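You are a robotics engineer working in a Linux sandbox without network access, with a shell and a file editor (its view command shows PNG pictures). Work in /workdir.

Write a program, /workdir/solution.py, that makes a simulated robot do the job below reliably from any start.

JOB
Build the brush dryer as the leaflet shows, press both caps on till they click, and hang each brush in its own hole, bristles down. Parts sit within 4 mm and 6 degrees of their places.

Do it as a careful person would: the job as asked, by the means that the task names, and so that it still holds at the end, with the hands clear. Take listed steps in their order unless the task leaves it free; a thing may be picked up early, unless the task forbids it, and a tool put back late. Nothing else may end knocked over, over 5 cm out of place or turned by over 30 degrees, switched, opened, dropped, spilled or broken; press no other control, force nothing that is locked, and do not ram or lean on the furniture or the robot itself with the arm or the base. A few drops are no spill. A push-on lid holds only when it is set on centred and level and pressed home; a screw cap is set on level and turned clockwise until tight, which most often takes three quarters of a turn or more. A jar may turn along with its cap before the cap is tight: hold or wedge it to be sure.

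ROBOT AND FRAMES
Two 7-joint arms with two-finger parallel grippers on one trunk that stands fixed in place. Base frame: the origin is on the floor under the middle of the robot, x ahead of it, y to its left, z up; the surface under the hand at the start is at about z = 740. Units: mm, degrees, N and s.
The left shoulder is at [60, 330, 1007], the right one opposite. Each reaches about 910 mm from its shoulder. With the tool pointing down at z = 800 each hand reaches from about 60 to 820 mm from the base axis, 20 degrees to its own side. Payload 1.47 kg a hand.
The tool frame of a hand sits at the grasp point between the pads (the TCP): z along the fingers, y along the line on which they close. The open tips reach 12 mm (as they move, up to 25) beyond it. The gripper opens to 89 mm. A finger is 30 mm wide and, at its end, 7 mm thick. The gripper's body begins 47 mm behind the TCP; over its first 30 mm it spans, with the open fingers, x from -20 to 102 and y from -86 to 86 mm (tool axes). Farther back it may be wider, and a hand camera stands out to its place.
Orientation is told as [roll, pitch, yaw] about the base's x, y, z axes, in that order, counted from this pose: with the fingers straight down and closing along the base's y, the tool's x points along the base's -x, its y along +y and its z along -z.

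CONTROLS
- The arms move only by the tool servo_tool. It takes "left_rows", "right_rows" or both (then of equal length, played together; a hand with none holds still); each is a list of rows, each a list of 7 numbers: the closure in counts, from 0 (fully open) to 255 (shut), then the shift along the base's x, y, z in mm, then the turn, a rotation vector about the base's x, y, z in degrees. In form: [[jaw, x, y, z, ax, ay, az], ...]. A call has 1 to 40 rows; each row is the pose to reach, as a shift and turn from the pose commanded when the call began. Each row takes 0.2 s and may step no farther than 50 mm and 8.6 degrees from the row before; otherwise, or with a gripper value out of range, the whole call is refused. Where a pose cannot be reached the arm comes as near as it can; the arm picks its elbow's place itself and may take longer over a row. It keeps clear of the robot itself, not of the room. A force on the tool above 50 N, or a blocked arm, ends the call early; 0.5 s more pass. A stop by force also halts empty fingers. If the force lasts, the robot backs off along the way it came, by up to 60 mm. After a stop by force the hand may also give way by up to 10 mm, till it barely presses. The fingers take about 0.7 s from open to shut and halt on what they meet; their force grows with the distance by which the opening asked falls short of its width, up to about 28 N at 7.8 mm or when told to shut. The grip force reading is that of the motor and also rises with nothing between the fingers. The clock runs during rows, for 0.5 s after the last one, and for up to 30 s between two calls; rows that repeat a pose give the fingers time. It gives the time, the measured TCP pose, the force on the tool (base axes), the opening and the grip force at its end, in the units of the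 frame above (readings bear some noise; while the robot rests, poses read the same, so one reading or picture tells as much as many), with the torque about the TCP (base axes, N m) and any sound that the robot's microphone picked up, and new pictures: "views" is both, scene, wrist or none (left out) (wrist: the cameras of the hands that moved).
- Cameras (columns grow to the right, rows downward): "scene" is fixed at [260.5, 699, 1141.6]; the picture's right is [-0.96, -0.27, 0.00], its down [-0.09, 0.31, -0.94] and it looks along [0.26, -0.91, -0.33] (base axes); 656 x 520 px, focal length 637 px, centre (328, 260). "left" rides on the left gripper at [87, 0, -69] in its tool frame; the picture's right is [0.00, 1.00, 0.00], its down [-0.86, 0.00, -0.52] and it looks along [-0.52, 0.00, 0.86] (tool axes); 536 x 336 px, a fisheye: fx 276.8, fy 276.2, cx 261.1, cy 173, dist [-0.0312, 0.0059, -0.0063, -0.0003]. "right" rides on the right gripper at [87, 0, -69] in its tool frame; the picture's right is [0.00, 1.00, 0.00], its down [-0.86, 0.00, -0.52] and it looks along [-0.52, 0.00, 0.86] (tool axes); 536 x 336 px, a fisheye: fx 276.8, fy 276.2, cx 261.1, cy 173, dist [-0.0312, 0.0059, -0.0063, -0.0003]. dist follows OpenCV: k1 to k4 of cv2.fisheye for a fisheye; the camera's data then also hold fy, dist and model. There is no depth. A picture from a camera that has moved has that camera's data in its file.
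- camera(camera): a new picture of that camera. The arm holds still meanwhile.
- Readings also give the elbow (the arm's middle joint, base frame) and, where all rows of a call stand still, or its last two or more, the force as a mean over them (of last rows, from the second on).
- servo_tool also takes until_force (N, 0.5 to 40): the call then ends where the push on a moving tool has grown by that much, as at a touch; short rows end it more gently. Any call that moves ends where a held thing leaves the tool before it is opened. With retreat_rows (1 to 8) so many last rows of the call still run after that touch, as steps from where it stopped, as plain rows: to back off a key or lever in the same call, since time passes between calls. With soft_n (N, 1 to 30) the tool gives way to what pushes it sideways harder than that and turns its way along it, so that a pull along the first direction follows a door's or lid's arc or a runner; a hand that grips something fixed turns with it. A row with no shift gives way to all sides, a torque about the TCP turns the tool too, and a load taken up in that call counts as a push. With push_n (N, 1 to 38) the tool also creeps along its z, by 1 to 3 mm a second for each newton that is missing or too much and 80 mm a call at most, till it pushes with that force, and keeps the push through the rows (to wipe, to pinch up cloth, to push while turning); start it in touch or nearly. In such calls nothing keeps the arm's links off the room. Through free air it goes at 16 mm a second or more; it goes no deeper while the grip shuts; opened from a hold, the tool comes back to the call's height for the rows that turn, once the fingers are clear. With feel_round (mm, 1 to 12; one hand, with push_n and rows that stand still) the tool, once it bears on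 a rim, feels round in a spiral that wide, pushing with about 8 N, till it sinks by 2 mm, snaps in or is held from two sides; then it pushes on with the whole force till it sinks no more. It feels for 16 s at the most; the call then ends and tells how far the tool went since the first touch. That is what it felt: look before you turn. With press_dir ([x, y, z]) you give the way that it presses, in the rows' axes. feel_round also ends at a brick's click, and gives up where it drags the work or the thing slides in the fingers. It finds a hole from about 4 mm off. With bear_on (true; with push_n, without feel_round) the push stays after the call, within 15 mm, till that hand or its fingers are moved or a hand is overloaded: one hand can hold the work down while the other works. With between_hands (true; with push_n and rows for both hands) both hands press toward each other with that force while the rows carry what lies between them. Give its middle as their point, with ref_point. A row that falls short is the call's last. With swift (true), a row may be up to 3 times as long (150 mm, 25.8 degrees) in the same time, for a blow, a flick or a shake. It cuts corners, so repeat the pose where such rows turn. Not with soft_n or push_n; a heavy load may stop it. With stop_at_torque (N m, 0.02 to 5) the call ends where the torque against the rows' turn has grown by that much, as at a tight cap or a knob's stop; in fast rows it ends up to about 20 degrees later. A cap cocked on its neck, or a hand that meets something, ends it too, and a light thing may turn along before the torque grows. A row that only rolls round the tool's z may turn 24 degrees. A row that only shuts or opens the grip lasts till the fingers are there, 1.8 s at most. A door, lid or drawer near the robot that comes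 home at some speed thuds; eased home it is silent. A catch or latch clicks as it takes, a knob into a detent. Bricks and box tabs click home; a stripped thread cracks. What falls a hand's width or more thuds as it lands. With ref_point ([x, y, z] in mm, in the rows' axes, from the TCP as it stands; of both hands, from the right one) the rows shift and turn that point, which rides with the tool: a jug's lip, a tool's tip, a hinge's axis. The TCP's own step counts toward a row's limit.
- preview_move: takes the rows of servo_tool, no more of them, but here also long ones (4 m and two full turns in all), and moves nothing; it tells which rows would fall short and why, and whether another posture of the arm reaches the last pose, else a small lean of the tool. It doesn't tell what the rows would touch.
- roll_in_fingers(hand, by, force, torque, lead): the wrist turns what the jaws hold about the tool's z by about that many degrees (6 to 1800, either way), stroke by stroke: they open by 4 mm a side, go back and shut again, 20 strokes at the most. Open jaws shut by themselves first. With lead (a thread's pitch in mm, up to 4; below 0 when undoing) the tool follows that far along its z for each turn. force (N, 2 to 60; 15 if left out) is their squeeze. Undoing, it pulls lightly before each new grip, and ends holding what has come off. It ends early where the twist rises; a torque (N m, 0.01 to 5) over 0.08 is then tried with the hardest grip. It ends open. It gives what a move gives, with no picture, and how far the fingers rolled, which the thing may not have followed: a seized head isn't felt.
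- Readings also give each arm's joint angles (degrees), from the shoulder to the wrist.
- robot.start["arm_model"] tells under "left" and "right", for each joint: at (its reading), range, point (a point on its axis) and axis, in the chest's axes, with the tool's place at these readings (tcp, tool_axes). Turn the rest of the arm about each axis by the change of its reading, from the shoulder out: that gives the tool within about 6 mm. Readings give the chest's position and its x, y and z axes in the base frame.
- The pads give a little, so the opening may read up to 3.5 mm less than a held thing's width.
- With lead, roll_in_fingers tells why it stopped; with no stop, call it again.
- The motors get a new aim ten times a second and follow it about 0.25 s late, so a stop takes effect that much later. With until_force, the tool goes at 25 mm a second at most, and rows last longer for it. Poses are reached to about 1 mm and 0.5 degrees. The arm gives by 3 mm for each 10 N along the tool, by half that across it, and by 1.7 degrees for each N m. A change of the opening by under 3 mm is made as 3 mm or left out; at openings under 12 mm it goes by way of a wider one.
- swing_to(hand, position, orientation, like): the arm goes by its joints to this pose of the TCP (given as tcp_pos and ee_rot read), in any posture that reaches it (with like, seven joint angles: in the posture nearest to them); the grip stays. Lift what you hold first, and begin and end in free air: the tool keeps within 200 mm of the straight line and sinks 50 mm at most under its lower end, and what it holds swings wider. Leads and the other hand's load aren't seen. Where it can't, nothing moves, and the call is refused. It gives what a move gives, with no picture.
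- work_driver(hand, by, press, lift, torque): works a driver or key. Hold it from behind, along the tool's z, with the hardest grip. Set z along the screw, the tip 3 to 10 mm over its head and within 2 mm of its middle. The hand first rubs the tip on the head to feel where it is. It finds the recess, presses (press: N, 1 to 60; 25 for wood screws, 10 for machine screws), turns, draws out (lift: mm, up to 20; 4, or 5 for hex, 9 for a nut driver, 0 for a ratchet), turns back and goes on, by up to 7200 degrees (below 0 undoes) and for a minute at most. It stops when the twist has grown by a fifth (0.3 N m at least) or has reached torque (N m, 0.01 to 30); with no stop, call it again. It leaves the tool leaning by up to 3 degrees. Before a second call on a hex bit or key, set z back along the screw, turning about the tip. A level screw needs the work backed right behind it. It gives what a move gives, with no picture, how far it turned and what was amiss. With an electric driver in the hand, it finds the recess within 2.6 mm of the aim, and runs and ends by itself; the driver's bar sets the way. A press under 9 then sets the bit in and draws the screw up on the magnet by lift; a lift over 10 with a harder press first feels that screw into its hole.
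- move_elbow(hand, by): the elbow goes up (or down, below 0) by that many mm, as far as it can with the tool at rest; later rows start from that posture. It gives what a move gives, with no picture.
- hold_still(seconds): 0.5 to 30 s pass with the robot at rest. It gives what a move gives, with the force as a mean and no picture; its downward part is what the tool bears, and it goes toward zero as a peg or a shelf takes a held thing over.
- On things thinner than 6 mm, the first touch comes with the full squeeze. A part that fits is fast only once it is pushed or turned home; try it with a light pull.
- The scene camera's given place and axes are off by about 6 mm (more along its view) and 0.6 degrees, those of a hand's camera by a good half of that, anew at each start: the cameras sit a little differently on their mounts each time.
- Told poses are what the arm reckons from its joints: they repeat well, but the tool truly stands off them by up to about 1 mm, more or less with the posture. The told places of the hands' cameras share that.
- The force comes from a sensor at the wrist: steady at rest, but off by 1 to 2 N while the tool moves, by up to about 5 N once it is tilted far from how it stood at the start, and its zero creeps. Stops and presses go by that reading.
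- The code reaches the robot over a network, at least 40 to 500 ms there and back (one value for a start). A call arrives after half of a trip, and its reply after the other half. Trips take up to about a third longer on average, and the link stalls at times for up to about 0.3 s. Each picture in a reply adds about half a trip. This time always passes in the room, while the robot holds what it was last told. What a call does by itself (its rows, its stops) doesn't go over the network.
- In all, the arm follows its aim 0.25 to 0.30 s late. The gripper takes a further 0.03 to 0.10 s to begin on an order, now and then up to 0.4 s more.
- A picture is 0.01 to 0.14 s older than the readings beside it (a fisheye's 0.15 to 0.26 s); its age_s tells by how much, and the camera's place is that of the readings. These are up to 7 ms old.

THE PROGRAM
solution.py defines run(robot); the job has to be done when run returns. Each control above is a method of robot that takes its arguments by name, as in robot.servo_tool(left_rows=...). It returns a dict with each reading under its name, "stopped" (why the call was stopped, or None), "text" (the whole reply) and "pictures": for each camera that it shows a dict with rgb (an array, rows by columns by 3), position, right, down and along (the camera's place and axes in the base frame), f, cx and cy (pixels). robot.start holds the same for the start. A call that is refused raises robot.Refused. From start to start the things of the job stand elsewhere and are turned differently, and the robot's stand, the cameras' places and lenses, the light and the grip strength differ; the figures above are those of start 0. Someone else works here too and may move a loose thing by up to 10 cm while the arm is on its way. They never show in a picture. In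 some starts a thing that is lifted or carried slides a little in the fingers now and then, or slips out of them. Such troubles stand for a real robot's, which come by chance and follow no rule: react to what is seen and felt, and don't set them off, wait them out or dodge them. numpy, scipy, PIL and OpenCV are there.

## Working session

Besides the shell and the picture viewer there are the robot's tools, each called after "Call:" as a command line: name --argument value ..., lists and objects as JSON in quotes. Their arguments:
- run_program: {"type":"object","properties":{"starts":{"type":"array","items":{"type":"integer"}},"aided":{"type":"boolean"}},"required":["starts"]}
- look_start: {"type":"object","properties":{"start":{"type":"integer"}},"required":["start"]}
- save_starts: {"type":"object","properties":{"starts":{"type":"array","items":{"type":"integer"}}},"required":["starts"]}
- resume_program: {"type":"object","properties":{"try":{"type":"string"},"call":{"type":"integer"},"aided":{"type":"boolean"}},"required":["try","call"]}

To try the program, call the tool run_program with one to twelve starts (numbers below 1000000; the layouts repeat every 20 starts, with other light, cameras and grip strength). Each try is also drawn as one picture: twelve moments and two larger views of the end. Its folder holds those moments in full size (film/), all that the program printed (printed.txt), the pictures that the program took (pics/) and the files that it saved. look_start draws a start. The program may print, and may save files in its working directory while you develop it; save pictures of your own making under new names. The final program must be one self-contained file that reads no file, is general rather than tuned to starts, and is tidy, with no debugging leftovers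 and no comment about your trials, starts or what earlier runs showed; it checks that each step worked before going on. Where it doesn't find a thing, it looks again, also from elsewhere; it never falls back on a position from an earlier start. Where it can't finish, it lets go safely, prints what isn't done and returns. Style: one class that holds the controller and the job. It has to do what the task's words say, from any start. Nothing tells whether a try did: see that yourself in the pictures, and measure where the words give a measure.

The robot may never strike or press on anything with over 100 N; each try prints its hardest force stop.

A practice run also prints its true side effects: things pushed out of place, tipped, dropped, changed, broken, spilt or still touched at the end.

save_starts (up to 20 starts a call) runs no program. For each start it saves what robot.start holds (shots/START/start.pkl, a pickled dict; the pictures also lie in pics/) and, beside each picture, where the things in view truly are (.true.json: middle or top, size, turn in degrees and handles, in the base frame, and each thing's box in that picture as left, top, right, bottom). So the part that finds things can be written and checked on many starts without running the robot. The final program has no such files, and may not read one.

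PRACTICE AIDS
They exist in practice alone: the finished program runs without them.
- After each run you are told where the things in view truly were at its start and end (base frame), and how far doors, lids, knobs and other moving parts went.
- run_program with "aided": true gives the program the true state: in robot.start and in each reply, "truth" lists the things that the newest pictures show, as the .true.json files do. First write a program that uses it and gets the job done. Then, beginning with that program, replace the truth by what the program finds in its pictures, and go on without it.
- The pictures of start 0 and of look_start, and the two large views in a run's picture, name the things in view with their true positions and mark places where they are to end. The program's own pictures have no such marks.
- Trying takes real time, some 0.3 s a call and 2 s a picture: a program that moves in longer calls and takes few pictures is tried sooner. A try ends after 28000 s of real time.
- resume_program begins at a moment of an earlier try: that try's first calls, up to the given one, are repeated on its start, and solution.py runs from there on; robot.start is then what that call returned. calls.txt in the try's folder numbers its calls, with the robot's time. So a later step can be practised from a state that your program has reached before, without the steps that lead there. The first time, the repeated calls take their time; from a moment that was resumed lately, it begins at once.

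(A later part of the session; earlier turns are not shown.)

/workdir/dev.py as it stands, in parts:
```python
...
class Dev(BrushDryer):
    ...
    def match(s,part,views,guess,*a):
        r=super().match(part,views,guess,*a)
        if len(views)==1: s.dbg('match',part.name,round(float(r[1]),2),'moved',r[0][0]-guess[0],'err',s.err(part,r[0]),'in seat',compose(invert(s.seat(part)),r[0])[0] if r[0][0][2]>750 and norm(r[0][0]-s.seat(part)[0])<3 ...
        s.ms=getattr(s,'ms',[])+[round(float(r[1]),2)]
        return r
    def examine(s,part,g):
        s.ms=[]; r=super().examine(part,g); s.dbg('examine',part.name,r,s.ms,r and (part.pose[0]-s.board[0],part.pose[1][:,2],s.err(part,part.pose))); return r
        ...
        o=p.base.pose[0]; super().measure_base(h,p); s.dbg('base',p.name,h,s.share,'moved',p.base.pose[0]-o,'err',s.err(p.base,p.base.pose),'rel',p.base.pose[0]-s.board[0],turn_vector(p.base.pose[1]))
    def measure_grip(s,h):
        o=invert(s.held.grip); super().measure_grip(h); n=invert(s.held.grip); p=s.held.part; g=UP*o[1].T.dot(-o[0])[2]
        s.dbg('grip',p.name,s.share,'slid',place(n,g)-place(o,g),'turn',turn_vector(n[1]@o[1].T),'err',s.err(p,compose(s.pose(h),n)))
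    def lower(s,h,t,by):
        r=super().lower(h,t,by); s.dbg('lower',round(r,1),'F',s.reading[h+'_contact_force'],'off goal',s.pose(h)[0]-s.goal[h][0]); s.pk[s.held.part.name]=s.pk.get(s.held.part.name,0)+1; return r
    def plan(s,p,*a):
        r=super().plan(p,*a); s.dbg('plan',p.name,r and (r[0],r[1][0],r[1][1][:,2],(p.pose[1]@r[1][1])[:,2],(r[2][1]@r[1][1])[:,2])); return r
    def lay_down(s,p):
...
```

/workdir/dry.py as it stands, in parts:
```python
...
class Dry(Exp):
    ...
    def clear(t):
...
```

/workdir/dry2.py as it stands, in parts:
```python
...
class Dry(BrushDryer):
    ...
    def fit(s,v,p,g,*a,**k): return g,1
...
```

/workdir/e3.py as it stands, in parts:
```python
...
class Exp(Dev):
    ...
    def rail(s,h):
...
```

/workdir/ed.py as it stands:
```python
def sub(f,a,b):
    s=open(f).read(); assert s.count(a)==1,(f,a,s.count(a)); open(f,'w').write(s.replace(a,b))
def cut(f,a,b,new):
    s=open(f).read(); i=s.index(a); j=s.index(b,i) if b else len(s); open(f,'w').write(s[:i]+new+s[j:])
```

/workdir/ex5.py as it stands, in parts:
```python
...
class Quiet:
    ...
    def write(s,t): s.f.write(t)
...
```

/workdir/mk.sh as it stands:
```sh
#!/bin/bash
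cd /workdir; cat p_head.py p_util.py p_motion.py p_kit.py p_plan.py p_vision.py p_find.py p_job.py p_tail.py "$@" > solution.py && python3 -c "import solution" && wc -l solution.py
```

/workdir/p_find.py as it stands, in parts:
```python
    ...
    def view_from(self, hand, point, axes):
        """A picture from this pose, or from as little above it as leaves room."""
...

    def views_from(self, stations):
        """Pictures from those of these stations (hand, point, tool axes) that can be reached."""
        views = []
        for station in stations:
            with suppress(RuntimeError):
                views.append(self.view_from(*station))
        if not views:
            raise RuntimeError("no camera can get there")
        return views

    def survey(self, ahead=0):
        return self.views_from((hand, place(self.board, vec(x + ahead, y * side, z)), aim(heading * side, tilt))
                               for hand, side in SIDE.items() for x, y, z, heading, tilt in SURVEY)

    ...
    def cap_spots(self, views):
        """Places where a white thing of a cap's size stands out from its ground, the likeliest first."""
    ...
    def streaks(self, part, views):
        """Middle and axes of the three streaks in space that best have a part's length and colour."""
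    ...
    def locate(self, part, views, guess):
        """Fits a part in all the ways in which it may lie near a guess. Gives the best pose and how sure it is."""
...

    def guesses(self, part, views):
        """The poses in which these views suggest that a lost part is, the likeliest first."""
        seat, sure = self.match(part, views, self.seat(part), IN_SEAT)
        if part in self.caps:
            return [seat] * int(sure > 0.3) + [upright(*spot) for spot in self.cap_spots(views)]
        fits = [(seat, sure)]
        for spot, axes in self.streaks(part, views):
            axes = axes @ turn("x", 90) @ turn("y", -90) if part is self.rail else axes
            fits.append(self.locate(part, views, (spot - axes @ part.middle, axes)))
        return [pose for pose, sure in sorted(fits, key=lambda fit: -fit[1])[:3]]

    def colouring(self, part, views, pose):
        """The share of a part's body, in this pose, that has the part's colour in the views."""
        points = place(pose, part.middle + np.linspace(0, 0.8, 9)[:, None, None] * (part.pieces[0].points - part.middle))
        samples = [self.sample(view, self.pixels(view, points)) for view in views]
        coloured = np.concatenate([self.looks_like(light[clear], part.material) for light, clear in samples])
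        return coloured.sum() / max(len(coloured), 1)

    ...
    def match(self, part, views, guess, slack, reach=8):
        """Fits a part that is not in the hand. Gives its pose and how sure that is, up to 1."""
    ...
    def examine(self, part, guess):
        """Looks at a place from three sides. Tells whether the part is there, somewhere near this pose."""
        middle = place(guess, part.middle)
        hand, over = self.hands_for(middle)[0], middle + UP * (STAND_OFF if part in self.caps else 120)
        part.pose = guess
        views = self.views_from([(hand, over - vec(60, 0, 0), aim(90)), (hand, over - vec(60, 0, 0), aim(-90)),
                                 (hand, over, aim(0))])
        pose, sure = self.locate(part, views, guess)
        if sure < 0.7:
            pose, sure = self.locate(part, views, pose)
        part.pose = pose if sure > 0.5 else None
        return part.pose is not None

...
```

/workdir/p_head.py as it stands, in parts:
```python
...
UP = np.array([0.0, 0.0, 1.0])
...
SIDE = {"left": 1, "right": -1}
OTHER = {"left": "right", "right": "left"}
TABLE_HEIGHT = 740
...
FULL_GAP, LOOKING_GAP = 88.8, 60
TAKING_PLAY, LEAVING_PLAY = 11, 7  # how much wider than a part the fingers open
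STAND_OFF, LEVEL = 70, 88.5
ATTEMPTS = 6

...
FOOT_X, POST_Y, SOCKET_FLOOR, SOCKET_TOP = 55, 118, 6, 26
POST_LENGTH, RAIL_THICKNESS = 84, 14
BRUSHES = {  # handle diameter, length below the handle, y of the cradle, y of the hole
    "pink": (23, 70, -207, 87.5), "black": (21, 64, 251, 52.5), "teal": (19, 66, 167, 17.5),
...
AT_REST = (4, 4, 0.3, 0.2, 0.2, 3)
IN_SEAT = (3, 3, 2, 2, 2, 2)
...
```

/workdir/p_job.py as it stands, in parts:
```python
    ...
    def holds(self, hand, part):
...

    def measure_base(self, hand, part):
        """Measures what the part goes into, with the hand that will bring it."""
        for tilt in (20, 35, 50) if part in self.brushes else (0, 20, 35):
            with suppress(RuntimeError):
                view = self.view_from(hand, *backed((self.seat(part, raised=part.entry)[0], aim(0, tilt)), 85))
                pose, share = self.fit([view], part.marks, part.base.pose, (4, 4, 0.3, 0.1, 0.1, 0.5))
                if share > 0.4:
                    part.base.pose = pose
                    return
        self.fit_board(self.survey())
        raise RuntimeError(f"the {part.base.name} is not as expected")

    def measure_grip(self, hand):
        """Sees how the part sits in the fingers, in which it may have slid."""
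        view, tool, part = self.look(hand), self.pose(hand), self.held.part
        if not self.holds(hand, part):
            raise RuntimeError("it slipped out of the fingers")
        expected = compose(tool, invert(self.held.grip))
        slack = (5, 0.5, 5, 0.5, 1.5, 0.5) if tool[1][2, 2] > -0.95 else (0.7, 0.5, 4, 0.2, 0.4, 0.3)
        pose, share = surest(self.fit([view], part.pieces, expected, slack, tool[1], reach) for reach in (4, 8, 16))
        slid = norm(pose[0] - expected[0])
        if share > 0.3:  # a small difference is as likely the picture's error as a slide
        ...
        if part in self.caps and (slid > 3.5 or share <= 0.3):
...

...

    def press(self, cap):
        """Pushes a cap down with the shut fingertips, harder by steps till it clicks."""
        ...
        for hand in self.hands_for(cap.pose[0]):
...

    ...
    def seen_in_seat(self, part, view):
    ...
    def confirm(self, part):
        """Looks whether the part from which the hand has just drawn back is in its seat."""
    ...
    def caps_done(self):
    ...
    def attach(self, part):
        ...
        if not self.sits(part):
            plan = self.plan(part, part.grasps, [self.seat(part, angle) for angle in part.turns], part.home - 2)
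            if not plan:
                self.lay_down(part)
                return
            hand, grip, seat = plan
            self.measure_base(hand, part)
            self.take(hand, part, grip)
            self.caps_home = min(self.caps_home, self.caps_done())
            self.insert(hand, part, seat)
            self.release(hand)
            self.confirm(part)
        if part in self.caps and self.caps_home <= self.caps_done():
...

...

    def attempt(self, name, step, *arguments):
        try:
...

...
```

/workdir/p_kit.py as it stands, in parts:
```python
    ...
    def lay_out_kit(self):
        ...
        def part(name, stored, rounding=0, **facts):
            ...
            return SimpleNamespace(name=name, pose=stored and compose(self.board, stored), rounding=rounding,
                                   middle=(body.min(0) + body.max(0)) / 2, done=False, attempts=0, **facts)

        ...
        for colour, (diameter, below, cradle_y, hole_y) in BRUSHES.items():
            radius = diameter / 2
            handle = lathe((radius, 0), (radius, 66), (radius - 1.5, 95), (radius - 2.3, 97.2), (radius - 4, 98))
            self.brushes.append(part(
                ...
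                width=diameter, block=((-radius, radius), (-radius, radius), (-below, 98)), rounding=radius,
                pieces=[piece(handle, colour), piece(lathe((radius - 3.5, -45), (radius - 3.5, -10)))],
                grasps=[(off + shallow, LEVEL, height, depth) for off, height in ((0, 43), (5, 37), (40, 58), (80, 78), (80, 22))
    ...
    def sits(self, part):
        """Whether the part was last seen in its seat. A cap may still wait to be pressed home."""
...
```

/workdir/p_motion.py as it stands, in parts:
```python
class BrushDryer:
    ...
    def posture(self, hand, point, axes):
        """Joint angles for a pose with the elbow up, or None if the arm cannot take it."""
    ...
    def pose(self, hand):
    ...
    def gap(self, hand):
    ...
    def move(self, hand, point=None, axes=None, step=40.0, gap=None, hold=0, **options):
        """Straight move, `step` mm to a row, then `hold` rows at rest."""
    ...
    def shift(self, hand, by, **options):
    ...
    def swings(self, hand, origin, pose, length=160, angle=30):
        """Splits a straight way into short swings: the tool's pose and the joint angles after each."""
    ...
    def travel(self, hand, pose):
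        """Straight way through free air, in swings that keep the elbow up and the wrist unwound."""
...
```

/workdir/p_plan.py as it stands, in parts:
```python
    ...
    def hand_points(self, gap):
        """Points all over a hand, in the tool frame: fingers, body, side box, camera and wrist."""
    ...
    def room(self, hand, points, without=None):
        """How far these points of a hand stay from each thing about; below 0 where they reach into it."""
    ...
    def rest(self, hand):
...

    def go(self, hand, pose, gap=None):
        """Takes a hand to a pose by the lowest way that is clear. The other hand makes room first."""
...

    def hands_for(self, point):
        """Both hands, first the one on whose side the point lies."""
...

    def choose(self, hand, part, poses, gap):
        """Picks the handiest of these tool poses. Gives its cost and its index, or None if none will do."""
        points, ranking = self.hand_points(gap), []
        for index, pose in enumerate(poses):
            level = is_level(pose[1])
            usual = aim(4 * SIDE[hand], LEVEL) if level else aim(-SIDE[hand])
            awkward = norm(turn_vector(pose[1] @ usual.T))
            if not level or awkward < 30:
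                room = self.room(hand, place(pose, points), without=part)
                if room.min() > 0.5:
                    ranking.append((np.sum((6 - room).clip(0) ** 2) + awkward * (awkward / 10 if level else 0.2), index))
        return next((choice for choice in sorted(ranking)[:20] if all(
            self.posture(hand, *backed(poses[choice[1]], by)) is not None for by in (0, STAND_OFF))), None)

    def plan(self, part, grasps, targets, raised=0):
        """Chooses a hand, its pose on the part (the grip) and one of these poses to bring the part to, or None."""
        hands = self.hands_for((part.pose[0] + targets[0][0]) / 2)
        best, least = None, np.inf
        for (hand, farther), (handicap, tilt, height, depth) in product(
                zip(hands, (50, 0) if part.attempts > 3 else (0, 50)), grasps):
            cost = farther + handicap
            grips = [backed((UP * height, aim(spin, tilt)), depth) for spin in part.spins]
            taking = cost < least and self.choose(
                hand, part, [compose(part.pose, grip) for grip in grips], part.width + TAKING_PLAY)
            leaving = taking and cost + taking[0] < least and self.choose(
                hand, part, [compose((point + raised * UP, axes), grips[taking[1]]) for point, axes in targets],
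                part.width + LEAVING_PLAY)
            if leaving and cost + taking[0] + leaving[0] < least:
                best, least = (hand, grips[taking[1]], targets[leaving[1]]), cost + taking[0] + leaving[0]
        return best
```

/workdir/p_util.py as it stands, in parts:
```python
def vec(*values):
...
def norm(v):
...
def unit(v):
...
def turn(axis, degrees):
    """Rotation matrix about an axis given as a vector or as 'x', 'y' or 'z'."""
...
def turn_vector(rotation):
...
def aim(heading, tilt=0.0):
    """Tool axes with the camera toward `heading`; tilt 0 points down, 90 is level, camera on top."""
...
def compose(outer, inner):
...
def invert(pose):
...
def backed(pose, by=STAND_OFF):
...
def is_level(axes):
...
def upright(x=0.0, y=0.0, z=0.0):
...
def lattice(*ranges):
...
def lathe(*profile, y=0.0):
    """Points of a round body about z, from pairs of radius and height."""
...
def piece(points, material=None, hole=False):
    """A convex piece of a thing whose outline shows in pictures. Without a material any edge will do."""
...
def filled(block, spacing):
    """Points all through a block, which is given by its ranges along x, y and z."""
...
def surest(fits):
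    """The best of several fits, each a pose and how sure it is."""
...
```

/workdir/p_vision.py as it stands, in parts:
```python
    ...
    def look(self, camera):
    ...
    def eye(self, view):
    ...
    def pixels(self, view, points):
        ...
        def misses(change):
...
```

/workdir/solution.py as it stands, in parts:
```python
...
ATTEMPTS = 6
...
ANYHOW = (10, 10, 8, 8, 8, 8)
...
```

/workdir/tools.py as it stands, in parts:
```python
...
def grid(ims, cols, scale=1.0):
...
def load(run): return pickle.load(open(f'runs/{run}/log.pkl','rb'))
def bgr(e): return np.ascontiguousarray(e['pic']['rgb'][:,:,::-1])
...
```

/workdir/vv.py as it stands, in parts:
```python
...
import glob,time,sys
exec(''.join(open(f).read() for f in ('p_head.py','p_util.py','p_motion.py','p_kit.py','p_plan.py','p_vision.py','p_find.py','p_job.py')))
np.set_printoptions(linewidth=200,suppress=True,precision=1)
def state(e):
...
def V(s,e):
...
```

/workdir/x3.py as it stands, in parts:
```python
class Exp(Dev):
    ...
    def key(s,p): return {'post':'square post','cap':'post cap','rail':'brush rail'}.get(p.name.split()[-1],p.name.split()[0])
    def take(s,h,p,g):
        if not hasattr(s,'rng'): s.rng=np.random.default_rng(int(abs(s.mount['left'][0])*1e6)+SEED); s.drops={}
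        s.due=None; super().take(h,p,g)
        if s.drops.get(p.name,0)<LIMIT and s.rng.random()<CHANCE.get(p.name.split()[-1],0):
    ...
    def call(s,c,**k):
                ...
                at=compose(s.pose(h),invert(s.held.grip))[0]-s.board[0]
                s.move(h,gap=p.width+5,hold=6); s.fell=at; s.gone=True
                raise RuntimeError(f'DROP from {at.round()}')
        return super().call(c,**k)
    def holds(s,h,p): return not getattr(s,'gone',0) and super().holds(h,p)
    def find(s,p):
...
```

```bash
cd /workdir
python3 - <<'E'
from ed import *
cut('p_find.py','    def guesses(self, part, views):','    def colouring','''    def guesses(self, part, views):
        """The poses in which these views suggest that a lost part is, the likeliest first."""
        seat, sure = self.match(part, views, self.seat(part), IN_SEAT)
        if sure > 0.3:
            yield seat
        if part in self.caps:
            yield from (upright(*spot) for spot in self.cap_spots(views))
        else:
            lengthwise = turn("x", 90) @ turn("y", -90) if part is self.rail else np.eye(3)
            fits = [self.locate(part, views, compose(streak, invert((part.middle, lengthwise.T))))
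                    for streak in self.streaks(part, views)]
            yield from (pose for pose, _ in sorted(fits, key=lambda fit: -fit[1]))

''')
cut('p_find.py','    def views_from(self, stations):','    def survey','''    def views_from(self, stations, enough=None):
        """Pictures from those of these stations (hand, point, tool axes) that can be reached, till there are enough."""
        views = []
        for station in stations:
            if len(views) != enough:
                with suppress(RuntimeError):
                    views.append(self.view_from(*station))
        if not views:
            raise RuntimeError("no camera can get there")
        return views

''')
sub('p_find.py','''        hand, over = self.hands_for(middle)[0], middle + UP * (STAND_OFF if part in self.caps else 120)
        part.pose = guess
        views = self.views_from([(hand, over - vec(60, 0, 0), aim(90)), (hand, over - vec(60, 0, 0), aim(-90)),
                                 (hand, over, aim(0))])
''','''        hand, height = self.hands_for(middle)[0], STAND_OFF if part in self.caps else 120
        part.pose = guess
        views = self.views_from(((hand, *compose((middle, turn("y", -lean)), (vec(x, 0, height), aim(heading))))
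                                 for lean in (0, 20, 40) for x, heading in ((-60, 90), (-60, -90), (0, 0))), 3)
''')
# planning
cut('p_plan.py','    def go(self, hand, pose, gap=None):','    def hands_for','''    def over(self, hand, pose, height):
        """The pose raised to a height, and drawn toward the hand's place of rest as far as its reach needs."""
        point, axes = pose
        for share in np.arange(0, 0.7, 0.1) if height > point[2] else ():
            raised = vec(*(point + share * (self.rest(hand)[0] - point))[:2], height)
            if self.posture(hand, raised, axes) is not None:
                return raised, axes
        return pose

    def go(self, hand, pose, gap=None):
        """Takes a hand to a pose by the lowest way that is clear. The other hand makes room first."""
        if self.active == OTHER[hand]:
            self.go(self.active, self.rest(self.active))
        self.active = hand
        start = self.goal[hand]
        points = self.hand_points(self.gap(hand))
        if self.held:
            points = np.vstack([points, place(invert(self.held.grip), filled(self.held.part.block, 8))])
        ends = place(start, points), place(pose, points)
        if self.posture(hand, *pose) is None:
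            raise RuntimeError(f"the {hand} hand cannot reach {pose[0].round()}")
        ways = []
        for height in range(int(min(start[0][2], pose[0][2])), 1130, 20):
            up, over = self.over(hand, start, height), self.over(hand, pose, height)
            steps = [(point, axes) for (first, axes), (last, _) in ((start, up), (over, pose))
                     for point in np.linspace(first, last, 4)] + [step for step, _ in self.swings(hand, up[0], over, 25, 5)]
            lack = max(min(20, *(0.3 * norm(cloud - end).max() - 3 for end in ends)) - self.room(hand, cloud).min()
                       for cloud in (place(step, points) for step in steps))
            ways.append((lack, up, over))
            if lack <= 0:
                break
        _, up, over = min(ways, key=lambda way: way[0])
        if up is not start:
            self.move(hand, *up, step=30)
        self.travel(hand, over)
        if over is not pose or gap is not None and abs(gap - self.gap(hand)) > 3:
            self.move(hand, *pose, step=25, gap=gap)

''')
E
cat dry.sh; cat dry2.py | head -80
```

```text
export OMP_NUM_THREADS=1 OPENBLAS_NUM_THREADS=1
python dry2.py $1 > /tmp/a.txt 2>&1 & python dry2.py $2 >/tmp/b.txt 2>&1; wait; cat /tmp/a.txt /tmp/b.txt | grep -v "^The dryer" | sed 's/lef:l(0,0)(0,0)74.0 rig:r(0,0)(0,0)74.0//; s/ brush//g'
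import pickle,sys,os,time,numpy as np
from tools import truth
exec(open('solution.py').read().split('\nimport pickle')[0])
np.set_printoptions(linewidth=200,suppress=True,precision=1)
class Fake:
    class Refused(Exception): pass
    def __init__(f,st):
        f.start=pickle.load(open(f'shots/{st}/start.pkl','rb')); f.T=truth(st)
        f.k=BrushDryer.__new__(BrushDryer); f.k.robot=f
        f.q={h:vec(*f.start[h+'_joint angles']) for h in SIDE}; f.tr=[]; f.tag='start'; f.gap={h:88.8 for h in SIDE}; f.calls=0; f.pics=0; f.s=None
    def rep(f,**k):
        f.calls+=1
        r=dict(stopped=None,text='',time=0,pictures={c:None for c in('left','right','scene')}); r.update(k)
        for h in SIDE:
            p,A,P,D=f.k.forward(h,f.q[h]); r[h+'_tcp_pos']=p.tolist(); r[h+'_ee_rot']=roll_pitch_yaw(A); r[h+'_joint angles']=f.q[h].tolist(); r[h+'_finger_gap']=f.gap[h]
        return r
    def note(f,h,dq,kind):
        p,A,P,D=f.k.forward(h,f.q[h]); s=f.s; c=99
        if kind=='swing' and s.parts:
            pts=s.hand_points(f.gap[h])
            if s.held: pts=np.vstack([pts,place(invert(s.held.grip),filled(s.held.part.block,8))])
            c=s.room(h,place((p,A),pts))[:-1].min()
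        f.tr.append((h,f.tag,f.q[h].copy(),P[3],p,A,dq,c,bool(s.held)))
    def ik(f,h,q,p,A,n):
        lim=np.array(f.start['arm_model'][h]['range'])
        for _ in range(n):
            r,ra,P,D=f.k.forward(h,q); e=np.r_[p-r,300*np.radians(turn_vector(A@ra.T))]
            if norm(e)<.02: break
            J=np.vstack([np.cross(D,r-P).T,300*D.T]); d=np.degrees(J.T@np.linalg.solve(J@J.T+10*np.eye(6),e)); q=np.clip(q+d*min(1,8/np.abs(d).max()),lim[:,0],lim[:,1])
        return q
    def servo_tool(f,left_rows=None,right_rows=None,**k):
        h='left' if left_rows else 'right'; p0,A0,_,_=f.k.forward(h,f.q[h]); rows=left_rows or right_rows; s=f.s; stop=None
        f.gap[h]=88.8*(1-rows[-1][0]/255)
        if rows[-1][0]==255 and f.taking: f.gap[h]=f.taking.width
        if k.get('until_force') in(3,4,8): rows=rows[:-3]; stop='as much as was asked'
        last=np.zeros(7)
        for row in rows:
            assert norm((vec(*row)-last)[1:4])<=50 and norm((vec(*row)-last)[4:])<=8.6; last=vec(*row)
            w=vec(*row[4:]); q0=f.q[h]; f.q[h]=f.ik(h,q0,p0+row[1:4],turn(w,norm(w))@A0,8); f.note(h,np.abs(f.q[h]-q0).max(),'row')
        return f.rep(stopped=stop,text='snap' if 'push_n' in k else '')
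    def swing_to(f,hand,position,orientation,like):
        h=hand; q=f.ik(h,vec(*like),vec(*position),Rotation.from_euler('xyz',orientation,degrees=True).as_matrix()@FINGERS_DOWN,20); q0=f.q[h]
        for t in (.33,.66,1): f.q[h]=q0+(q-q0)*t; f.note(h,0,'swing')
        return f.rep()
    def hold_still(f,seconds): return f.rep()
class Dry(BrushDryer):
    def view_of(s,c,p): return SimpleNamespace(camera=c)
    def look(s,c): s.robot.pics+=1; s.robot.calls+=2; return SimpleNamespace(camera=c)
    def rough_board(s,v):
        b=[t for t in s.robot.T if 'board' in t['name']][0]['centre']; return upright(b[0],b[1],748)
    def fit(s,v,p,g,*a,**k): return g,1
    def shading(s,*a): return 1
    def caps_true(s):
        c=[]
        for t in s.robot.T:
            if 'cap' in t['name'] and all(norm(vec(*t['centre'])-vec(*u['centre']))>5 for u in c): c.append(t)
        return c
    def cap_spots(s,v): return [vec(*t['centre'])-8.5*UP for t in s.caps_true()]
    def calm_view(s,h): return s.look(h)
    def match(s,part,v,g,*a):
        if part in s.caps and g[0][2]<800:
            t=min(s.caps_true(),key=lambda t:norm(vec(*t['centre'])-g[0])); A=np.eye(3)
            if t['tilt']>45: A=along(vec(-1,0,0))
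            return (vec(*t['centre'])-8.5*A[:,2],A),1
        return g,1
    def plan(s,part):
        t=time.time(); s.robot.tag=part.name; h,g,a=super().plan(part); P=compose(part.pose,g); Q=compose(s.seat(part,a),g)
        def ht(A): return int(round(np.degrees(np.arctan2(A[0,1],-A[1,1])))),int(round(np.degrees(np.arccos(-A[2,2].clip(-1,1)))))
        s.out.append(f"{part.name[:3]}:{h[0]}{ht(P[1])}{ht(Q[1])}{g[0][2]:.0f}/{norm(g[0][:2]):.0f}".replace(' ','')); s.robot.taking=part; return h,g,a
    def press(s,cap): s.robot.taking=None; super().press(cap)
if __name__=='__main__':
  for st in map(int,sys.argv[1:]):
    t0=time.time(); f=Fake(st); e=Dry(f); f.s=e; f.taking=None; e.out=[]; e.run(); tr=f.tr; by=e.board[0][1]
    R=[t for t in tr if t[0]=='right']; a=min(R,key=lambda t:t[3][1]); c=max(tr,key=lambda t:t[6])
    lim=np.array(f.start['arm_model']['left']['range']); mg=lambda t:np.minimum(t[2]-lim[:,0],lim[:,1]-t[2]); d=min(tr,key=lambda t:mg(t).min()); g=min(tr,key=lambda t:t[7]); z=max([t for t in tr if t[8]],key=lambda t:t[4][2])
    print(st,e.board[0][:2],f'elbow y {a[3][1]-by:.0f} ({a[1]}) dq {c[6]:.0f} ({c[1]}) margin {mg(d).min():.0f} j{mg(d).argmin()+1} ({d[1]}) clear {g[7]:.0f} ({g[1]}) top {z[4][2]:.0f} ({z[1]}) calls {f.calls} pics {f.pics} cpu {time.time()-t0:.0f}'); print('  ',*e.out)
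```

```bash
cd /workdir && python3 - <<'E'
from ed import *
cut('p_plan.py','    def choose(self, hand, part, poses, gap):',None,'''    def choose(self, hand, part, poses, gap):
        """Picks the handiest of these tool poses. Gives its cost and its index, or None if none will do."""
        points, ranking = self.hand_points(gap), []
        for index, pose in enumerate(poses):
            level = is_level(pose[1])
            usual = aim(4 * SIDE[hand], LEVEL) if level else aim(-SIDE[hand])
            awkward = norm(turn_vector(pose[1] @ usual.T))
            if level and awkward > 30:
                continue
            room = self.room(hand, place(pose, points), without=part)
            if room.min() > 0.5:
                cost = np.sum((6 - room).clip(0) ** 2) + awkward * (awkward / 10 if level else 0.2)
                ranking.append((cost + 150 * sum(norm(pose[0] - point) < 12 for point in part.misses), index))
        return next((choice for choice in sorted(ranking)[:20] if all(
            self.posture(hand, *backed(poses[choice[1]], by)) is not None for by in (0, STAND_OFF))), None)

    def plan(self, part, grasps, targets, raised=0):
        """Chooses a hand, its grip (pose on the part) and opening, and one of the target poses. None if nothing fits."""
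        hands = self.hands_for((part.pose[0] + targets[0][0]) / 2)
        best, least = None, np.inf
        for (tight, play), (hand, farther), (handicap, tilt, height, depth) in product(
                ((0, TAKING_PLAY), (100, TIGHT_PLAY)), zip(hands, (50, 0) if part.attempts > 3 else (0, 50)), grasps):
            cost, width = tight + farther + handicap, part.width - FERRULE_STEP * (height < 0)
            grips = [backed((UP * height, aim(spin, tilt)), depth) for spin in part.spins]
            taking = cost < least and self.choose(
                hand, part, [compose(part.pose, grip) for grip in grips], width + play)
            leaving = taking and cost + taking[0] < least and self.choose(
                hand, part, [compose((point + raised * UP, axes), grips[taking[1]]) for point, axes in targets],
                width + LEAVING_PLAY)
            if leaving and cost + taking[0] + leaving[0] < least:
                least = cost + taking[0] + leaving[0]
                best = SimpleNamespace(part=part, hand=hand, grip=grips[taking[1]], width=width, play=play,
                                       target=targets[leaving[1]])
        return best
''')
sub('p_head.py','TAKING_PLAY, LEAVING_PLAY = 11, 7 ','TAKING_PLAY, TIGHT_PLAY, LEAVING_PLAY = 11, 5, 7 ')
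sub('p_head.py','ATTEMPTS = 6','ATTEMPTS = 8')
sub('p_head.py','POST_LENGTH, RAIL_THICKNESS = 84, 14','POST_LENGTH, RAIL_THICKNESS = 84, 14\nFERRULE_STEP = 6  # how much thinner than its handle a ferrule is')
sub('p_kit.py','done=False, attempts=0, **facts','done=False, attempts=0, misses=[], **facts')
E
cat p_job.py | sed -n 1,125p | grep -n "self.held\|holds" | head -40
cat > y10.py <<'E'
# ferrule widths from close views
from vv import *
D=pickle.load(open('v/lost.pkl','rb')); ims=[]
for i in (43,47,52,33,31,55):
    o=D[i]; s=state(o['G'][-1]); p=s.part; xv=[V(s,e) for e in o['X']]; q,su=s.locate(p,xv,o['found']); v=xv[2]
    eye=s.eye(v)[0]; a=q[1][:,2]; side=unit(np.cross(a,eye-q[0]))
    u=np.arange(-75,105,.2); w=np.arange(-15,15,.2); P=q[0]+u[None,:,None]*a+w[:,None,None]*side
    im=cv2.remap(bgr(v.e),s.pixels(v,P).astype(np.float32),None,cv2.INTER_CUBIC)
    for x in range(-70,100,10): cv2.line(im,(int((x+75)*5),0),(int((x+75)*5),8),(0,0,255),1)
    for r in (p.width/2,p.width/2-3):
        for sg in (1,-1):
            for x in range(0,900,12): cv2.circle(im,(x,int((15+sg*r)*5)),1,(0,255,255) if r==p.width/2 else (0,0,255),-1)
    ims.append(im)
cv2.imwrite('v/a.png',grid(ims,1,1.3))
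E
python3 y10.py
```

```text
4:    def holds(self, hand, part):
21:        view, tool, part = self.look(hand), self.pose(hand), self.held.part
22:        if not self.holds(hand, part):
24:        expected = compose(tool, invert(self.held.grip))
29:            self.held.grip = compose(invert((pose[0] if slid > 2.5 else (pose[0] + expected[0]) / 2, pose[1])), tool)
44:        if not self.holds(hand, part):
46:        self.held, part.pose = SimpleNamespace(part=part, grip=grip, place=pose), None
51:        self.shift(hand, -UP * by, step=3, until_force=self.held.part.force)
52:        return (compose(self.pose(hand), invert(self.held.grip))[0] - target[0])[2]
57:            point, axes = compose(seat, self.held.grip)
78:        part = self.held.part
79:        part.pose, self.held = compose(self.pose(hand), invert(self.held.grip)), None
86:        if self.held and self.holds(hand, self.held.part):
88:                point, axes = compose(self.held.place, self.held.grip)
90:            if self.holds(hand, self.held.part):
92:                    self.lower(hand, self.held.place, self.goal[hand][0][2] - TABLE_HEIGHT)
100:        self.held = None
118:        self.held.place = target
```

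View /workdir/v/a.png

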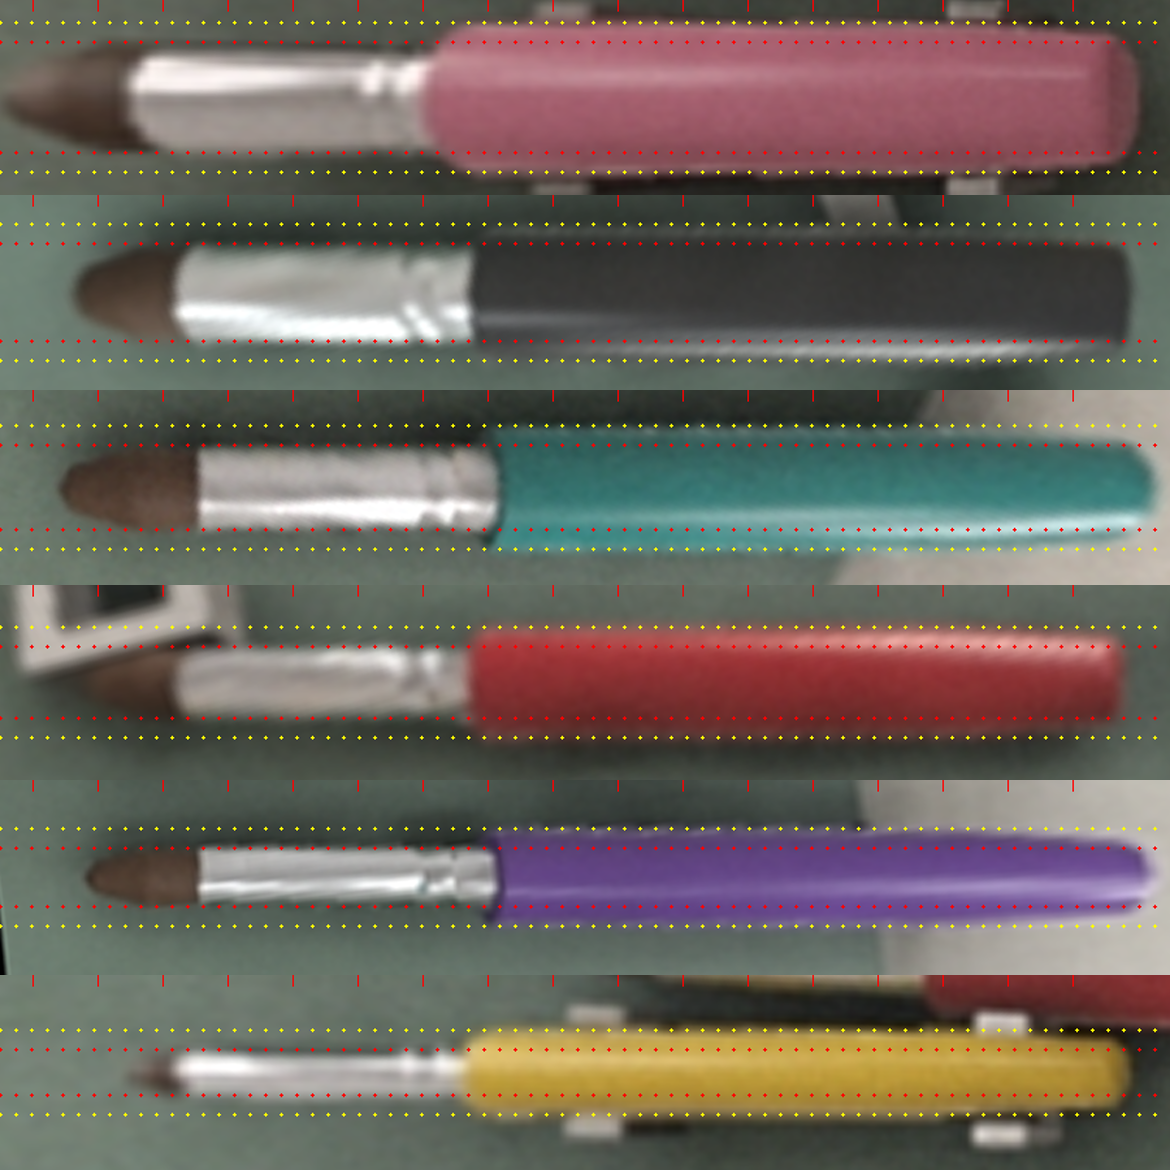

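```bash
cd /workdir && python3 - <<'E'
from ed import *
sub('p_head.py','FERRULE_STEP = 6','FERRULE_STEP = 7')
sub('p_kit.py','piece(lathe((radius - 3.5, -45), (radius - 3.5, -10)))','piece(lathe((ferrule, -45), (ferrule, -10)))')
sub('p_kit.py','            radius = diameter / 2\n','            radius, ferrule = diameter / 2, (diameter - FERRULE_STEP) / 2\n')
cut('p_job.py','    def holds(self, hand, part):','    def measure_base','''    def holds(self, grasp):
        return -4 < self.gap(grasp.hand) - grasp.width < 3

    def held_pose(self):
        return compose(self.pose(self.held.hand), invert(self.held.grip))

''')
cut('p_job.py','    def measure_grip(self, hand):','    def press(self, cap):','''    def measure_grip(self):
        """Sees how the held part sits in the fingers, in which it may have slid."""
        hand, part = self.held.hand, self.held.part
        view, tool, expected = self.look(hand), self.pose(hand), self.held_pose()
        if not self.holds(self.held):
            raise RuntimeError("it slipped out of the fingers")
        slack = (5, 0.5, 5, 0.5, 1.5, 0.5) if tool[1][2, 2] > -0.95 else (0.7, 0.5, 4, 0.2, 0.4, 0.3)
        (point, axes), share = surest(
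            self.fit([view], part.pieces, expected, slack, tool[1], reach) for reach in (4, 8, 16))
        slid = norm(point - expected[0])
        if share > 0.3:  # a small difference is as likely the picture's error as a slide
            self.held.grip = compose(invert((point if slid > 2.5 else (point + expected[0]) / 2, axes)), tool)
        if part in self.caps and (slid > 3.5 or share <= 0.3):
            raise RuntimeError("it has slid too far in the fingers")

    def take(self, grasp):
        """Has a last look at a part, grips it and lifts it."""
        hand, part = grasp.hand, grasp.part
        self.go(hand, backed(compose(part.pose, grasp.grip)), LOOKING_GAP)
        pose, sure = self.match(part, [self.look(hand)], part.pose, AT_REST)
        if sure < 0.3:
            raise RuntimeError("it is not where it was")
        part.pose = grasp.place = pose
        tool, lift = compose(pose, grasp.grip), 15 + (part.entry if self.sits(part) else 25)
        part.misses.append(tool[0])
        self.move(hand, *backed(tool, 50), gap=grasp.width + grasp.play, hold=1)
        if self.move(hand, *tool, step=5, until_force=6):
            if norm(self.pose(hand)[0] - tool[0]) > 2:
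                raise RuntimeError("the fingers met something")
            self.move(hand, *backed(self.goal[hand], 1.5))
            grasp.grip = compose(invert(pose), self.goal[hand])
        self.move(hand, gap=0, hold=3)
        if not self.holds(grasp):
            raise RuntimeError("the fingers missed it")
        self.held, part.pose, part.misses = grasp, None, []
        self.shift(hand, UP * lift, step=15)

    def lower(self, target, by):
        """Lowers the held part till it bears on something. Gives its height over the target pose."""
        self.shift(self.held.hand, -UP * by, step=3, until_force=self.held.part.force)
        return self.held_pose()[0][2] - target[0][2]

    def insert(self, seat):
        """Brings the held part over its seat and lowers it in. Where it meets the rim, it tries a little aside."""
        hand, part = self.held.hand, self.held.part

        def above(clearance):
            point, axes = compose(seat, self.held.grip)
            return point + UP * (part.entry + clearance), axes

        if is_level(above(20)[1]):
            self.go(hand, backed(above(20)))
            self.move(hand, *above(20), step=20)
        else:
            self.go(hand, above(20))
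        asides = sorted(lattice(*[np.arange(-2, 3) * 1.2] * 2, (0,)), key=norm)
        for count, aside in enumerate(asides[:21]):
            if count % 5 == 0:
                self.measure_grip()
            point, axes = above(6)
            self.move(hand, point + aside, axes, step=10)
            if self.lower(seat, part.entry + 16) < part.home:
                return
            self.move(hand, point + aside, step=10)
        raise RuntimeError("it does not go in")

    def release(self):
        """Opens just enough to free the held part, and draws back."""
        hand = self.held.hand
        self.held.part.pose, self.held = self.held_pose(), None
        self.move(hand, gap=self.gap(hand) + LEAVING_PLAY, hold=2)
        self.move(hand, *backed(self.goal[hand]), step=12)

    def let_go(self):
        """Sets down what is still held, in its place, and frees the hand."""
        hand = self.active
        if self.held and self.holds(self.held):
            with suppress(RuntimeError):
                point, axes = compose(self.held.place, self.held.grip)
                self.go(hand, (point + 40 * UP, axes))
        if self.held and self.holds(self.held):
            with suppress(RuntimeError):
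                self.lower(self.held.place, self.goal[hand][0][2] - TABLE_HEIGHT)
            with suppress(RuntimeError):
                self.release()
        elif hand:
            with suppress(RuntimeError):
                if self.jaw[hand] == 255:
                    self.move(hand, gap=max(self.gap(hand) + LEAVING_PLAY, 15), hold=2)
                if self.room(hand, place(self.goal[hand], self.hand_points(self.gap(hand)))).min() < 30:
                    self.move(hand, *backed(self.goal[hand], 50), step=12)
        self.held = None

    def lay_down(self, part):
        """Lays a part that cannot be seated as it lies on the free front of the board."""
        middle = upright(*-np.mean(part.block, 1))
        poses = [compose(compose(self.board, (vec(x, 0, part.width / 2 + 6), axes @ turn("z", roll))), middle)
                 for x, axes in ((-75, turn("x", 90)), (-88, turn("x", -90)), (-88, turn("y", -90)))
                 for roll in part.turns]
        free = [pose for pose in poses if self.room("left", place(pose, filled(part.block, 8)), part).min() > 0]
        heights = (45, 25, 65, 10, 85, -20, -35) if part in self.brushes else part.middle[2] * vec(1, 0.4, 1.6)
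        tilts = (90, 60, 120, 30, 150) if part in self.caps else (90, 60, 120)
        grasps = [(abs(tilt - 90) + 10 * depth + 15 * rank, side * tilt, height, depth) for tilt, depth, (rank, height), side
                  in product(tilts, (18, 22.5), enumerate(heights), (1, -1))]
        grasp = free and self.plan(part, grasps, free)
        if not grasp:
            raise RuntimeError("no hand can take it as it lies")
        self.take(grasp)
        grasp.place = grasp.target
        self.let_go()

''')
sub('p_job.py','''            plan = self.plan(part, part.grasps, [self.seat(part, angle) for angle in part.turns], part.home - 2)
            if not plan:
                self.lay_down(part)
                return
            hand, grip, seat = plan
            self.measure_base(hand, part)
            self.take(hand, part, grip)
            self.caps_home = min(self.caps_home, self.caps_done())
            self.insert(hand, part, seat)
            self.release(hand)
''','''            grasp = self.plan(part, part.grasps, [self.seat(part, angle) for angle in part.turns], part.home - 2)
            if not grasp:
                self.lay_down(part)
                return
            hand, grip, seat = plan
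''')
E
git -C /workdir status 2>/dev/null | head -1; sed -n '/def attach/,/def inspect/p' old2/p_job.py
```

```text
    def attach(self, part):
        """One attempt to get a part into its seat, from wherever it is."""
        if (part.attempts > 1 or part in self.caps) and not self.find(part):
            part.attempts = ATTEMPTS
            raise RuntimeError("it is nowhere to be seen")
        if not self.sits(part):
            plan = self.plan(part, part.grasps, [self.seat(part, angle) for angle in part.turns], part.home - 2)
            if not plan:
                self.lay_down(part)
                return
            hand, grip, seat = plan
            self.measure_base(hand, part)
            self.take(hand, part, grip)
            self.caps_home = min(self.caps_home, self.caps_done())
            self.insert(hand, part, seat)
            self.release(hand)
            self.confirm(part)
        if part in self.caps and self.caps_home <= self.caps_done():
            self.press(part)
            if self.caps_home <= self.caps_done():
                raise RuntimeError("it did not click")
        part.done = True

    def inspect(self):
```

```bash
cd /workdir && for r in 024 029 030 032; do echo $r $(grep -c "hand, grip, seat = plan" runs/${r}_start*/solution.py | head -1) $(cat runs/${r}_start*/printed.txt | grep -o "pecks.*" | sed 's/pecks //' | tr '\n' ' '); done
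python3 - <<'E'
from ed import *
cut('p_job.py','    def attach(self, part):','    def attempt(self','''    def bring(self, part):
        """Takes a part, carries it to its seat and puts it in. Tells whether it lay so that a hand could."""
        grasp = self.plan(part, part.grasps, [self.seat(part, angle) for angle in part.turns], part.home - 2)
        if grasp:
            seat = compose(invert(part.base.pose), grasp.target)
            self.measure_base(grasp.hand, part)
            self.take(grasp)
            self.caps_home = min(self.caps_home, self.caps_done())
            self.insert(compose(part.base.pose, seat))
            self.release()
            self.confirm(part)
        return grasp is not None

    def attach(self, part):
        """One attempt to get a part into its seat, from wherever it is."""
        if (part.attempts > 1 or part in self.caps) and not self.find(part):
            part.attempts += ATTEMPTS // 2
            raise RuntimeError("it is nowhere to be seen")
        if not self.sits(part) and not self.bring(part):
            self.lay_down(part)
            return
        if part in self.caps and self.caps_home <= self.caps_done():
            self.press(part)
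            if self.caps_home <= self.caps_done():
                raise RuntimeError("it did not click")
        part.done = True

    def inspect(self):
        """Looks the dryer over from both sides, and presses on a cap that has come loose."""
        views = [view for hand, side in SIDE.items() for view in self.views_from(
            ((hand, place(self.rail.pose, vec(-70, 125 * side, 80)), aim(-15 * side, tilt)) for tilt in (50, 35, 20)), 1)]
        for part in (self.rail, *self.caps, *self.brushes):
            nearest = min(views, key=lambda view: norm(view.told[0] - self.seat(part)[0]))
            if part.done and not self.seen_in_seat(part, nearest) and not (self.find(part) and self.sits(part)):
                print(f"{part.name}: it is no longer in its seat")
                part.done = False
        for cap in self.caps:
            if cap.done and self.caps_home < self.caps_done():
                self.press(cap)

    def next_part(self):
        """The first part still to do. A brush that gives trouble waits till the others are out of its way."""
        waiting = [part for part in self.parts if not part.done]
        if all(part in self.brushes for part in waiting):
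            waiting.sort(key=lambda part: part.attempts // 4)
        return waiting[0] if waiting and waiting[0].attempts < ATTEMPTS else None

''')
# dev harness
s=open('dev.py').read()
s=s.replace('''    def measure_grip(s,h):
        o=invert(s.held.grip); super().measure_grip(h);''','''    def measure_grip(s):
        h=s.held.hand; o=invert(s.held.grip); super().measure_grip();''')
s=s.replace('''    def lower(s,h,t,by):
        r=super().lower(h,t,by);''','''    def lower(s,t,by):
        h=s.held.hand; r=super().lower(t,by);''')
s=s.replace("r and (r[0],r[1][0],r[1][1][:,2],(p.pose[1]@r[1][1])[:,2],(r[2][1]@r[1][1])[:,2])","r and (r.hand,r.play,r.grip[0],r.grip[1][:,2],(p.pose[1]@r.grip[1])[:,2],(r.target[1]@r.grip[1])[:,2])")
s=s.replace("        s.ms=getattr(s,'ms',[])+[round(float(r[1]),2)]\n","")
s=s.replace("    def examine(s,part,g):","    def locate(s,*a):\n        r=super().locate(*a); s.ms=getattr(s,'ms',[])+[round(float(r[1]),2)]; return r\n    def examine(s,part,g):")
s=s.replace("if len(views)==1:","if len(views)==1 and a[0] is not ANYHOW and len(a)==1:")
open('dev.py','w').write(s)
s=open('x3.py').read()
s=s.replace("def take(s,h,p,g):\n","def take(s,g):\n        p=g.part\n").replace("super().take(h,p,g)","super().take(g)").replace("def holds(s,h,p): return not getattr(s,'gone',0) and super().holds(h,p)","def holds(s,g): return not getattr(s,'gone',0) and super().holds(g)").replace("gap=p.width+5","gap=s.held.width+5")
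open('x3.py','w').write(s)
E
./mk.sh
cat > y11.py <<'E'
# can the dropped brushes be taken?
from vv import *
D=pickle.load(open('v/lost.pkl','rb')); k=int(sys.argv[1]); only=[int(a) for a in sys.argv[2:]]
import os
C=pickle.load(open('v/lostpose.pkl','rb')) if os.path.exists('v/lostpose.pkl') else {}
def tell(s,p):
    d=lambda g:f"{g.hand[0]} h{place(g.grip,18*UP)[2]:.0f} play {g.play} z{(p.pose[1]@g.grip[1])[:,2]}"
    g=s.plan(p,p.grasps,[s.seat(p,a) for a in p.turns],p.home-2)
    if g: return 'direct '+d(g)
    try: s.lay_down(p); return 'LAY '+d(s.g)
    except RuntimeError: return 'NONE'
for i,o in enumerate(D):
    if (i%2!=k or i<17 if not only else i not in only): continue
    s=state(o['G'][-1]); p=s.part; p.pose=None; st=int(o['run'].split('start')[1]); s.robot=SimpleNamespace(start=pickle.load(open(f'shots/{st%20}/start.pkl','rb')))
    s.take=lambda g:setattr(s,'g',g); s.let_go=lambda:None
    if i not in C:
        G=next(s.guesses(p,[V(s,e) for e in o['G']])); C[i]=s.locate(p,[V(s,e) for e in o['X']],G)[0]
    p.pose=C[i]
    if o['t']['tilt']<5: continue
    t=time.time(); r=tell(s,p)
    if r=='NONE':
        for b in s.brushes:
            if b is not p: b.pose=s.seat(b)
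        r+=' later '+tell(s,p)
    print(i,p.name,place(invert(s.board),p.pose[0]).round(),p.pose[1][:,2],r,f'{time.time()-t:.0f}s',flush=True)
pickle.dump(C,open(f'v/lostpose{k}.pkl','wb'))
E
export OMP_NUM_THREADS=1 OPENBLAS_NUM_THREADS=1; (timeout 560 python3 y11.py 0 > v/o0.txt &  timeout 560 python3 y11.py 1 > v/o1.txt; wait); cat v/o0.txt v/o1.txt | sort -n
```

```text
024 runs/024_start1/solution.py:0 {} {} {} {} {} {} {} {} {} {'right post': 2, 'pink brush': 4} {} {}
029 runs/029_start40/solution.py:0 {} {} {} {'right post': 31, 'rail': 35} {'right post': 2} {} {} {} {} {'left post': 26} {} {'left post': 2, 'right post': 2}
030 runs/030_start60/solution.py:1 {} {} {'left cap': 12, 'black brush': 2} {} {} {'right post': 20, 'left cap': 2, 'pink brush': 5, 'red brush': 2} {} {} {'teal brush': 2} {'right post': 2, 'teal brush': 2} {'purple brush': 2} {}
032 runs/032_start102/solution.py:1 {} {} {} {}
1113 solution.py
17 black brush [ 37. 142.  27.] [ 1.   0.  -0.1] direct l h58 play 11 z[-0.1 -0.3 -0.9] 2s
18 red brush [ -34. -106.   12.] [ 0.9 -0.4  0.1] direct r h37 play 11 z[ 0.2  0.2 -0.9] 1s
19 purple brush [-35. 207.  17.] [ 1.  0. -0.] direct l h43 play 11 z[-0. -0. -1.] 0s
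20 yellow brush [ -37. -165.   17.] [ 1.  0. -0.] direct r h43 play 11 z[-0.   0.3 -0.9] 1s
22 red brush [ -42. -204.   18.] [ 1. -0. -0.] direct r h58 play 11 z[-0.  0. -1.] 1s
23 yellow brush [ -34. -166.   16.] [ 1.  0. -0.] direct r h43 play 11 z[-0.   0.4 -0.9] 1s
25 black brush [-33. 121.  14.] [0.9 0.3 0.2] LAY l h10 play 11 z[ 0.1  0.2 -1. ] 10s
26 teal brush [ 3. 68. 56.] [0.5 0.  0.9] direct l h37 play 11 z[ 0.8  0.  -0.5] 1s
27 red brush [  -4. -150.    8.] [1.  0.  0.1] NONE later LAY r h-35 play 11 z[ 0.1  0.  -1. ] 39s
28 purple brush [-44. 137.   7.] [1.  0.1 0.1] LAY l h10 play 11 z[ 0.1  0.  -1. ] 13s
29 yellow brush [ -33. -167.   16.] [ 1. -0. -0.] direct r h43 play 11 z[-0.   0.5 -0.9] 2s
31 purple brush [-77. -53.   7.] [-1.   0.1 -0. ] direct r h43 play 11 z[ 0. -0. -1.] 3s
32 teal brush [  4. 144.  15.] [ 1. -0. -0.] LAY l h10 play 11 z[-0.  -0.5 -0.9] 14s
33 red brush [-72. -31.   9.] [ 0.3  1.  -0. ] direct r h43 play 11 z[ 0. -0. -1.] 1s
34 pink brush [ 62. 147.  16.] [ 1.   0.2 -0.1] direct l h43 play 11 z[-0.  -0.2 -1. ] 1s
37 red brush [  24. -148.   10.] [1. 0. 0.] LAY r h85 play 11 z[ 0.   0.3 -0.9] 14s
38 pink brush [ 65. 148.  28.] [ 0.9  0.4 -0.2] direct l h43 play 11 z[-0.2 -0.2 -1. ] 1s
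39 pink brush [ -7. 127.  27.] [-0.   0.9  0.3] direct l h58 play 11 z[ 0.   0.3 -1. ] 1s
40 teal brush [-34. 168.  17.] [ 1.  -0.1  0.2] direct l h43 play 11 z[ 0.1 -0.1 -1. ] 1s
41 red brush [  -5. -205.   19.] [0.9 0.4 0.1] direct r h78 play 11 z[-0.2  0.6 -0.8] 2s
42 purple brush [-5. 95.  8.] [ 0.2  1.  -0. ] LAY l h-35 play 11 z[ 0.2 -0.1 -1. ] 17s
43 pink brush [ -32. -208.   21.] [ 1. -0.  0.] direct r h43 play 11 z[-0.  -0.1 -1. ] 0s
44 teal brush [-41. 143.   9.] [1.  0.  0.1] LAY l h45 play 11 z[ 0.1 -0.2 -1. ] 8s
45 red brush [ -40. -184.    8.] [1. 0. 0.] NONE later direct r h43 play 11 z[-0.   0.1 -1. ] 24s
46 purple brush [ 33. 269.   9.] [-0.1 -1.  -0. ] LAY l h-35 play 11 z[-0.  0. -1.] 11s
47 black brush [-36. -28.  13.] [-0.3 -0.9  0.1] direct l h43 play 11 z[ 0.2 -0.1 -1. ] 1s
48 teal brush [-47. 122.  12.] [1.  0.2 0.1] LAY l h10 play 11 z[ 0.1  0.1 -1. ] 8s
49 red brush [ -33. -250.   18.] [1. 0. 0.] direct r h43 play 11 z[-0.  0. -1.] 1s
50 purple brush [-15. 104.  18.] [0.7 0.7 0.1] direct l h37 play 11 z[ 0.4 -0.3 -0.9] 1s
51 black brush [-39. 226.  21.] [ 1.  -0.1  0.2] direct l h43 play 11 z[ 0.1 -0.6 -0.8] 1s
52 teal brush [-77. -29.   9.] [-0.9 -0.4 -0. ] direct r h43 play 11 z[ 0.  0. -1.] 2s
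53 red brush [  30. -147.   10.] [ 1. -0. -0.] LAY r h85 play 11 z[-0.   0.2 -1. ] 15s
54 purple brush [-17. 103.  13.] [ 0.5  0.9 -0.1] LAY l h10 play 11 z[ 0.2 -0.2 -1. ] 12s
55 yellow brush [ -35. -167.   16.] [ 1.  0. -0.] direct r h43 play 11 z[-0.   0.4 -0.9] 1s
56 black brush [-45. 225.  22.] [ 1.  -0.   0.1] direct l h58 play 11 z[ 0.  -0.6 -0.8] 1s
57 red brush [ -36. -184.    7.] [1. 0. 0.] NONE later direct r h43 play 11 z[-0.  0. -1.] 22s
```

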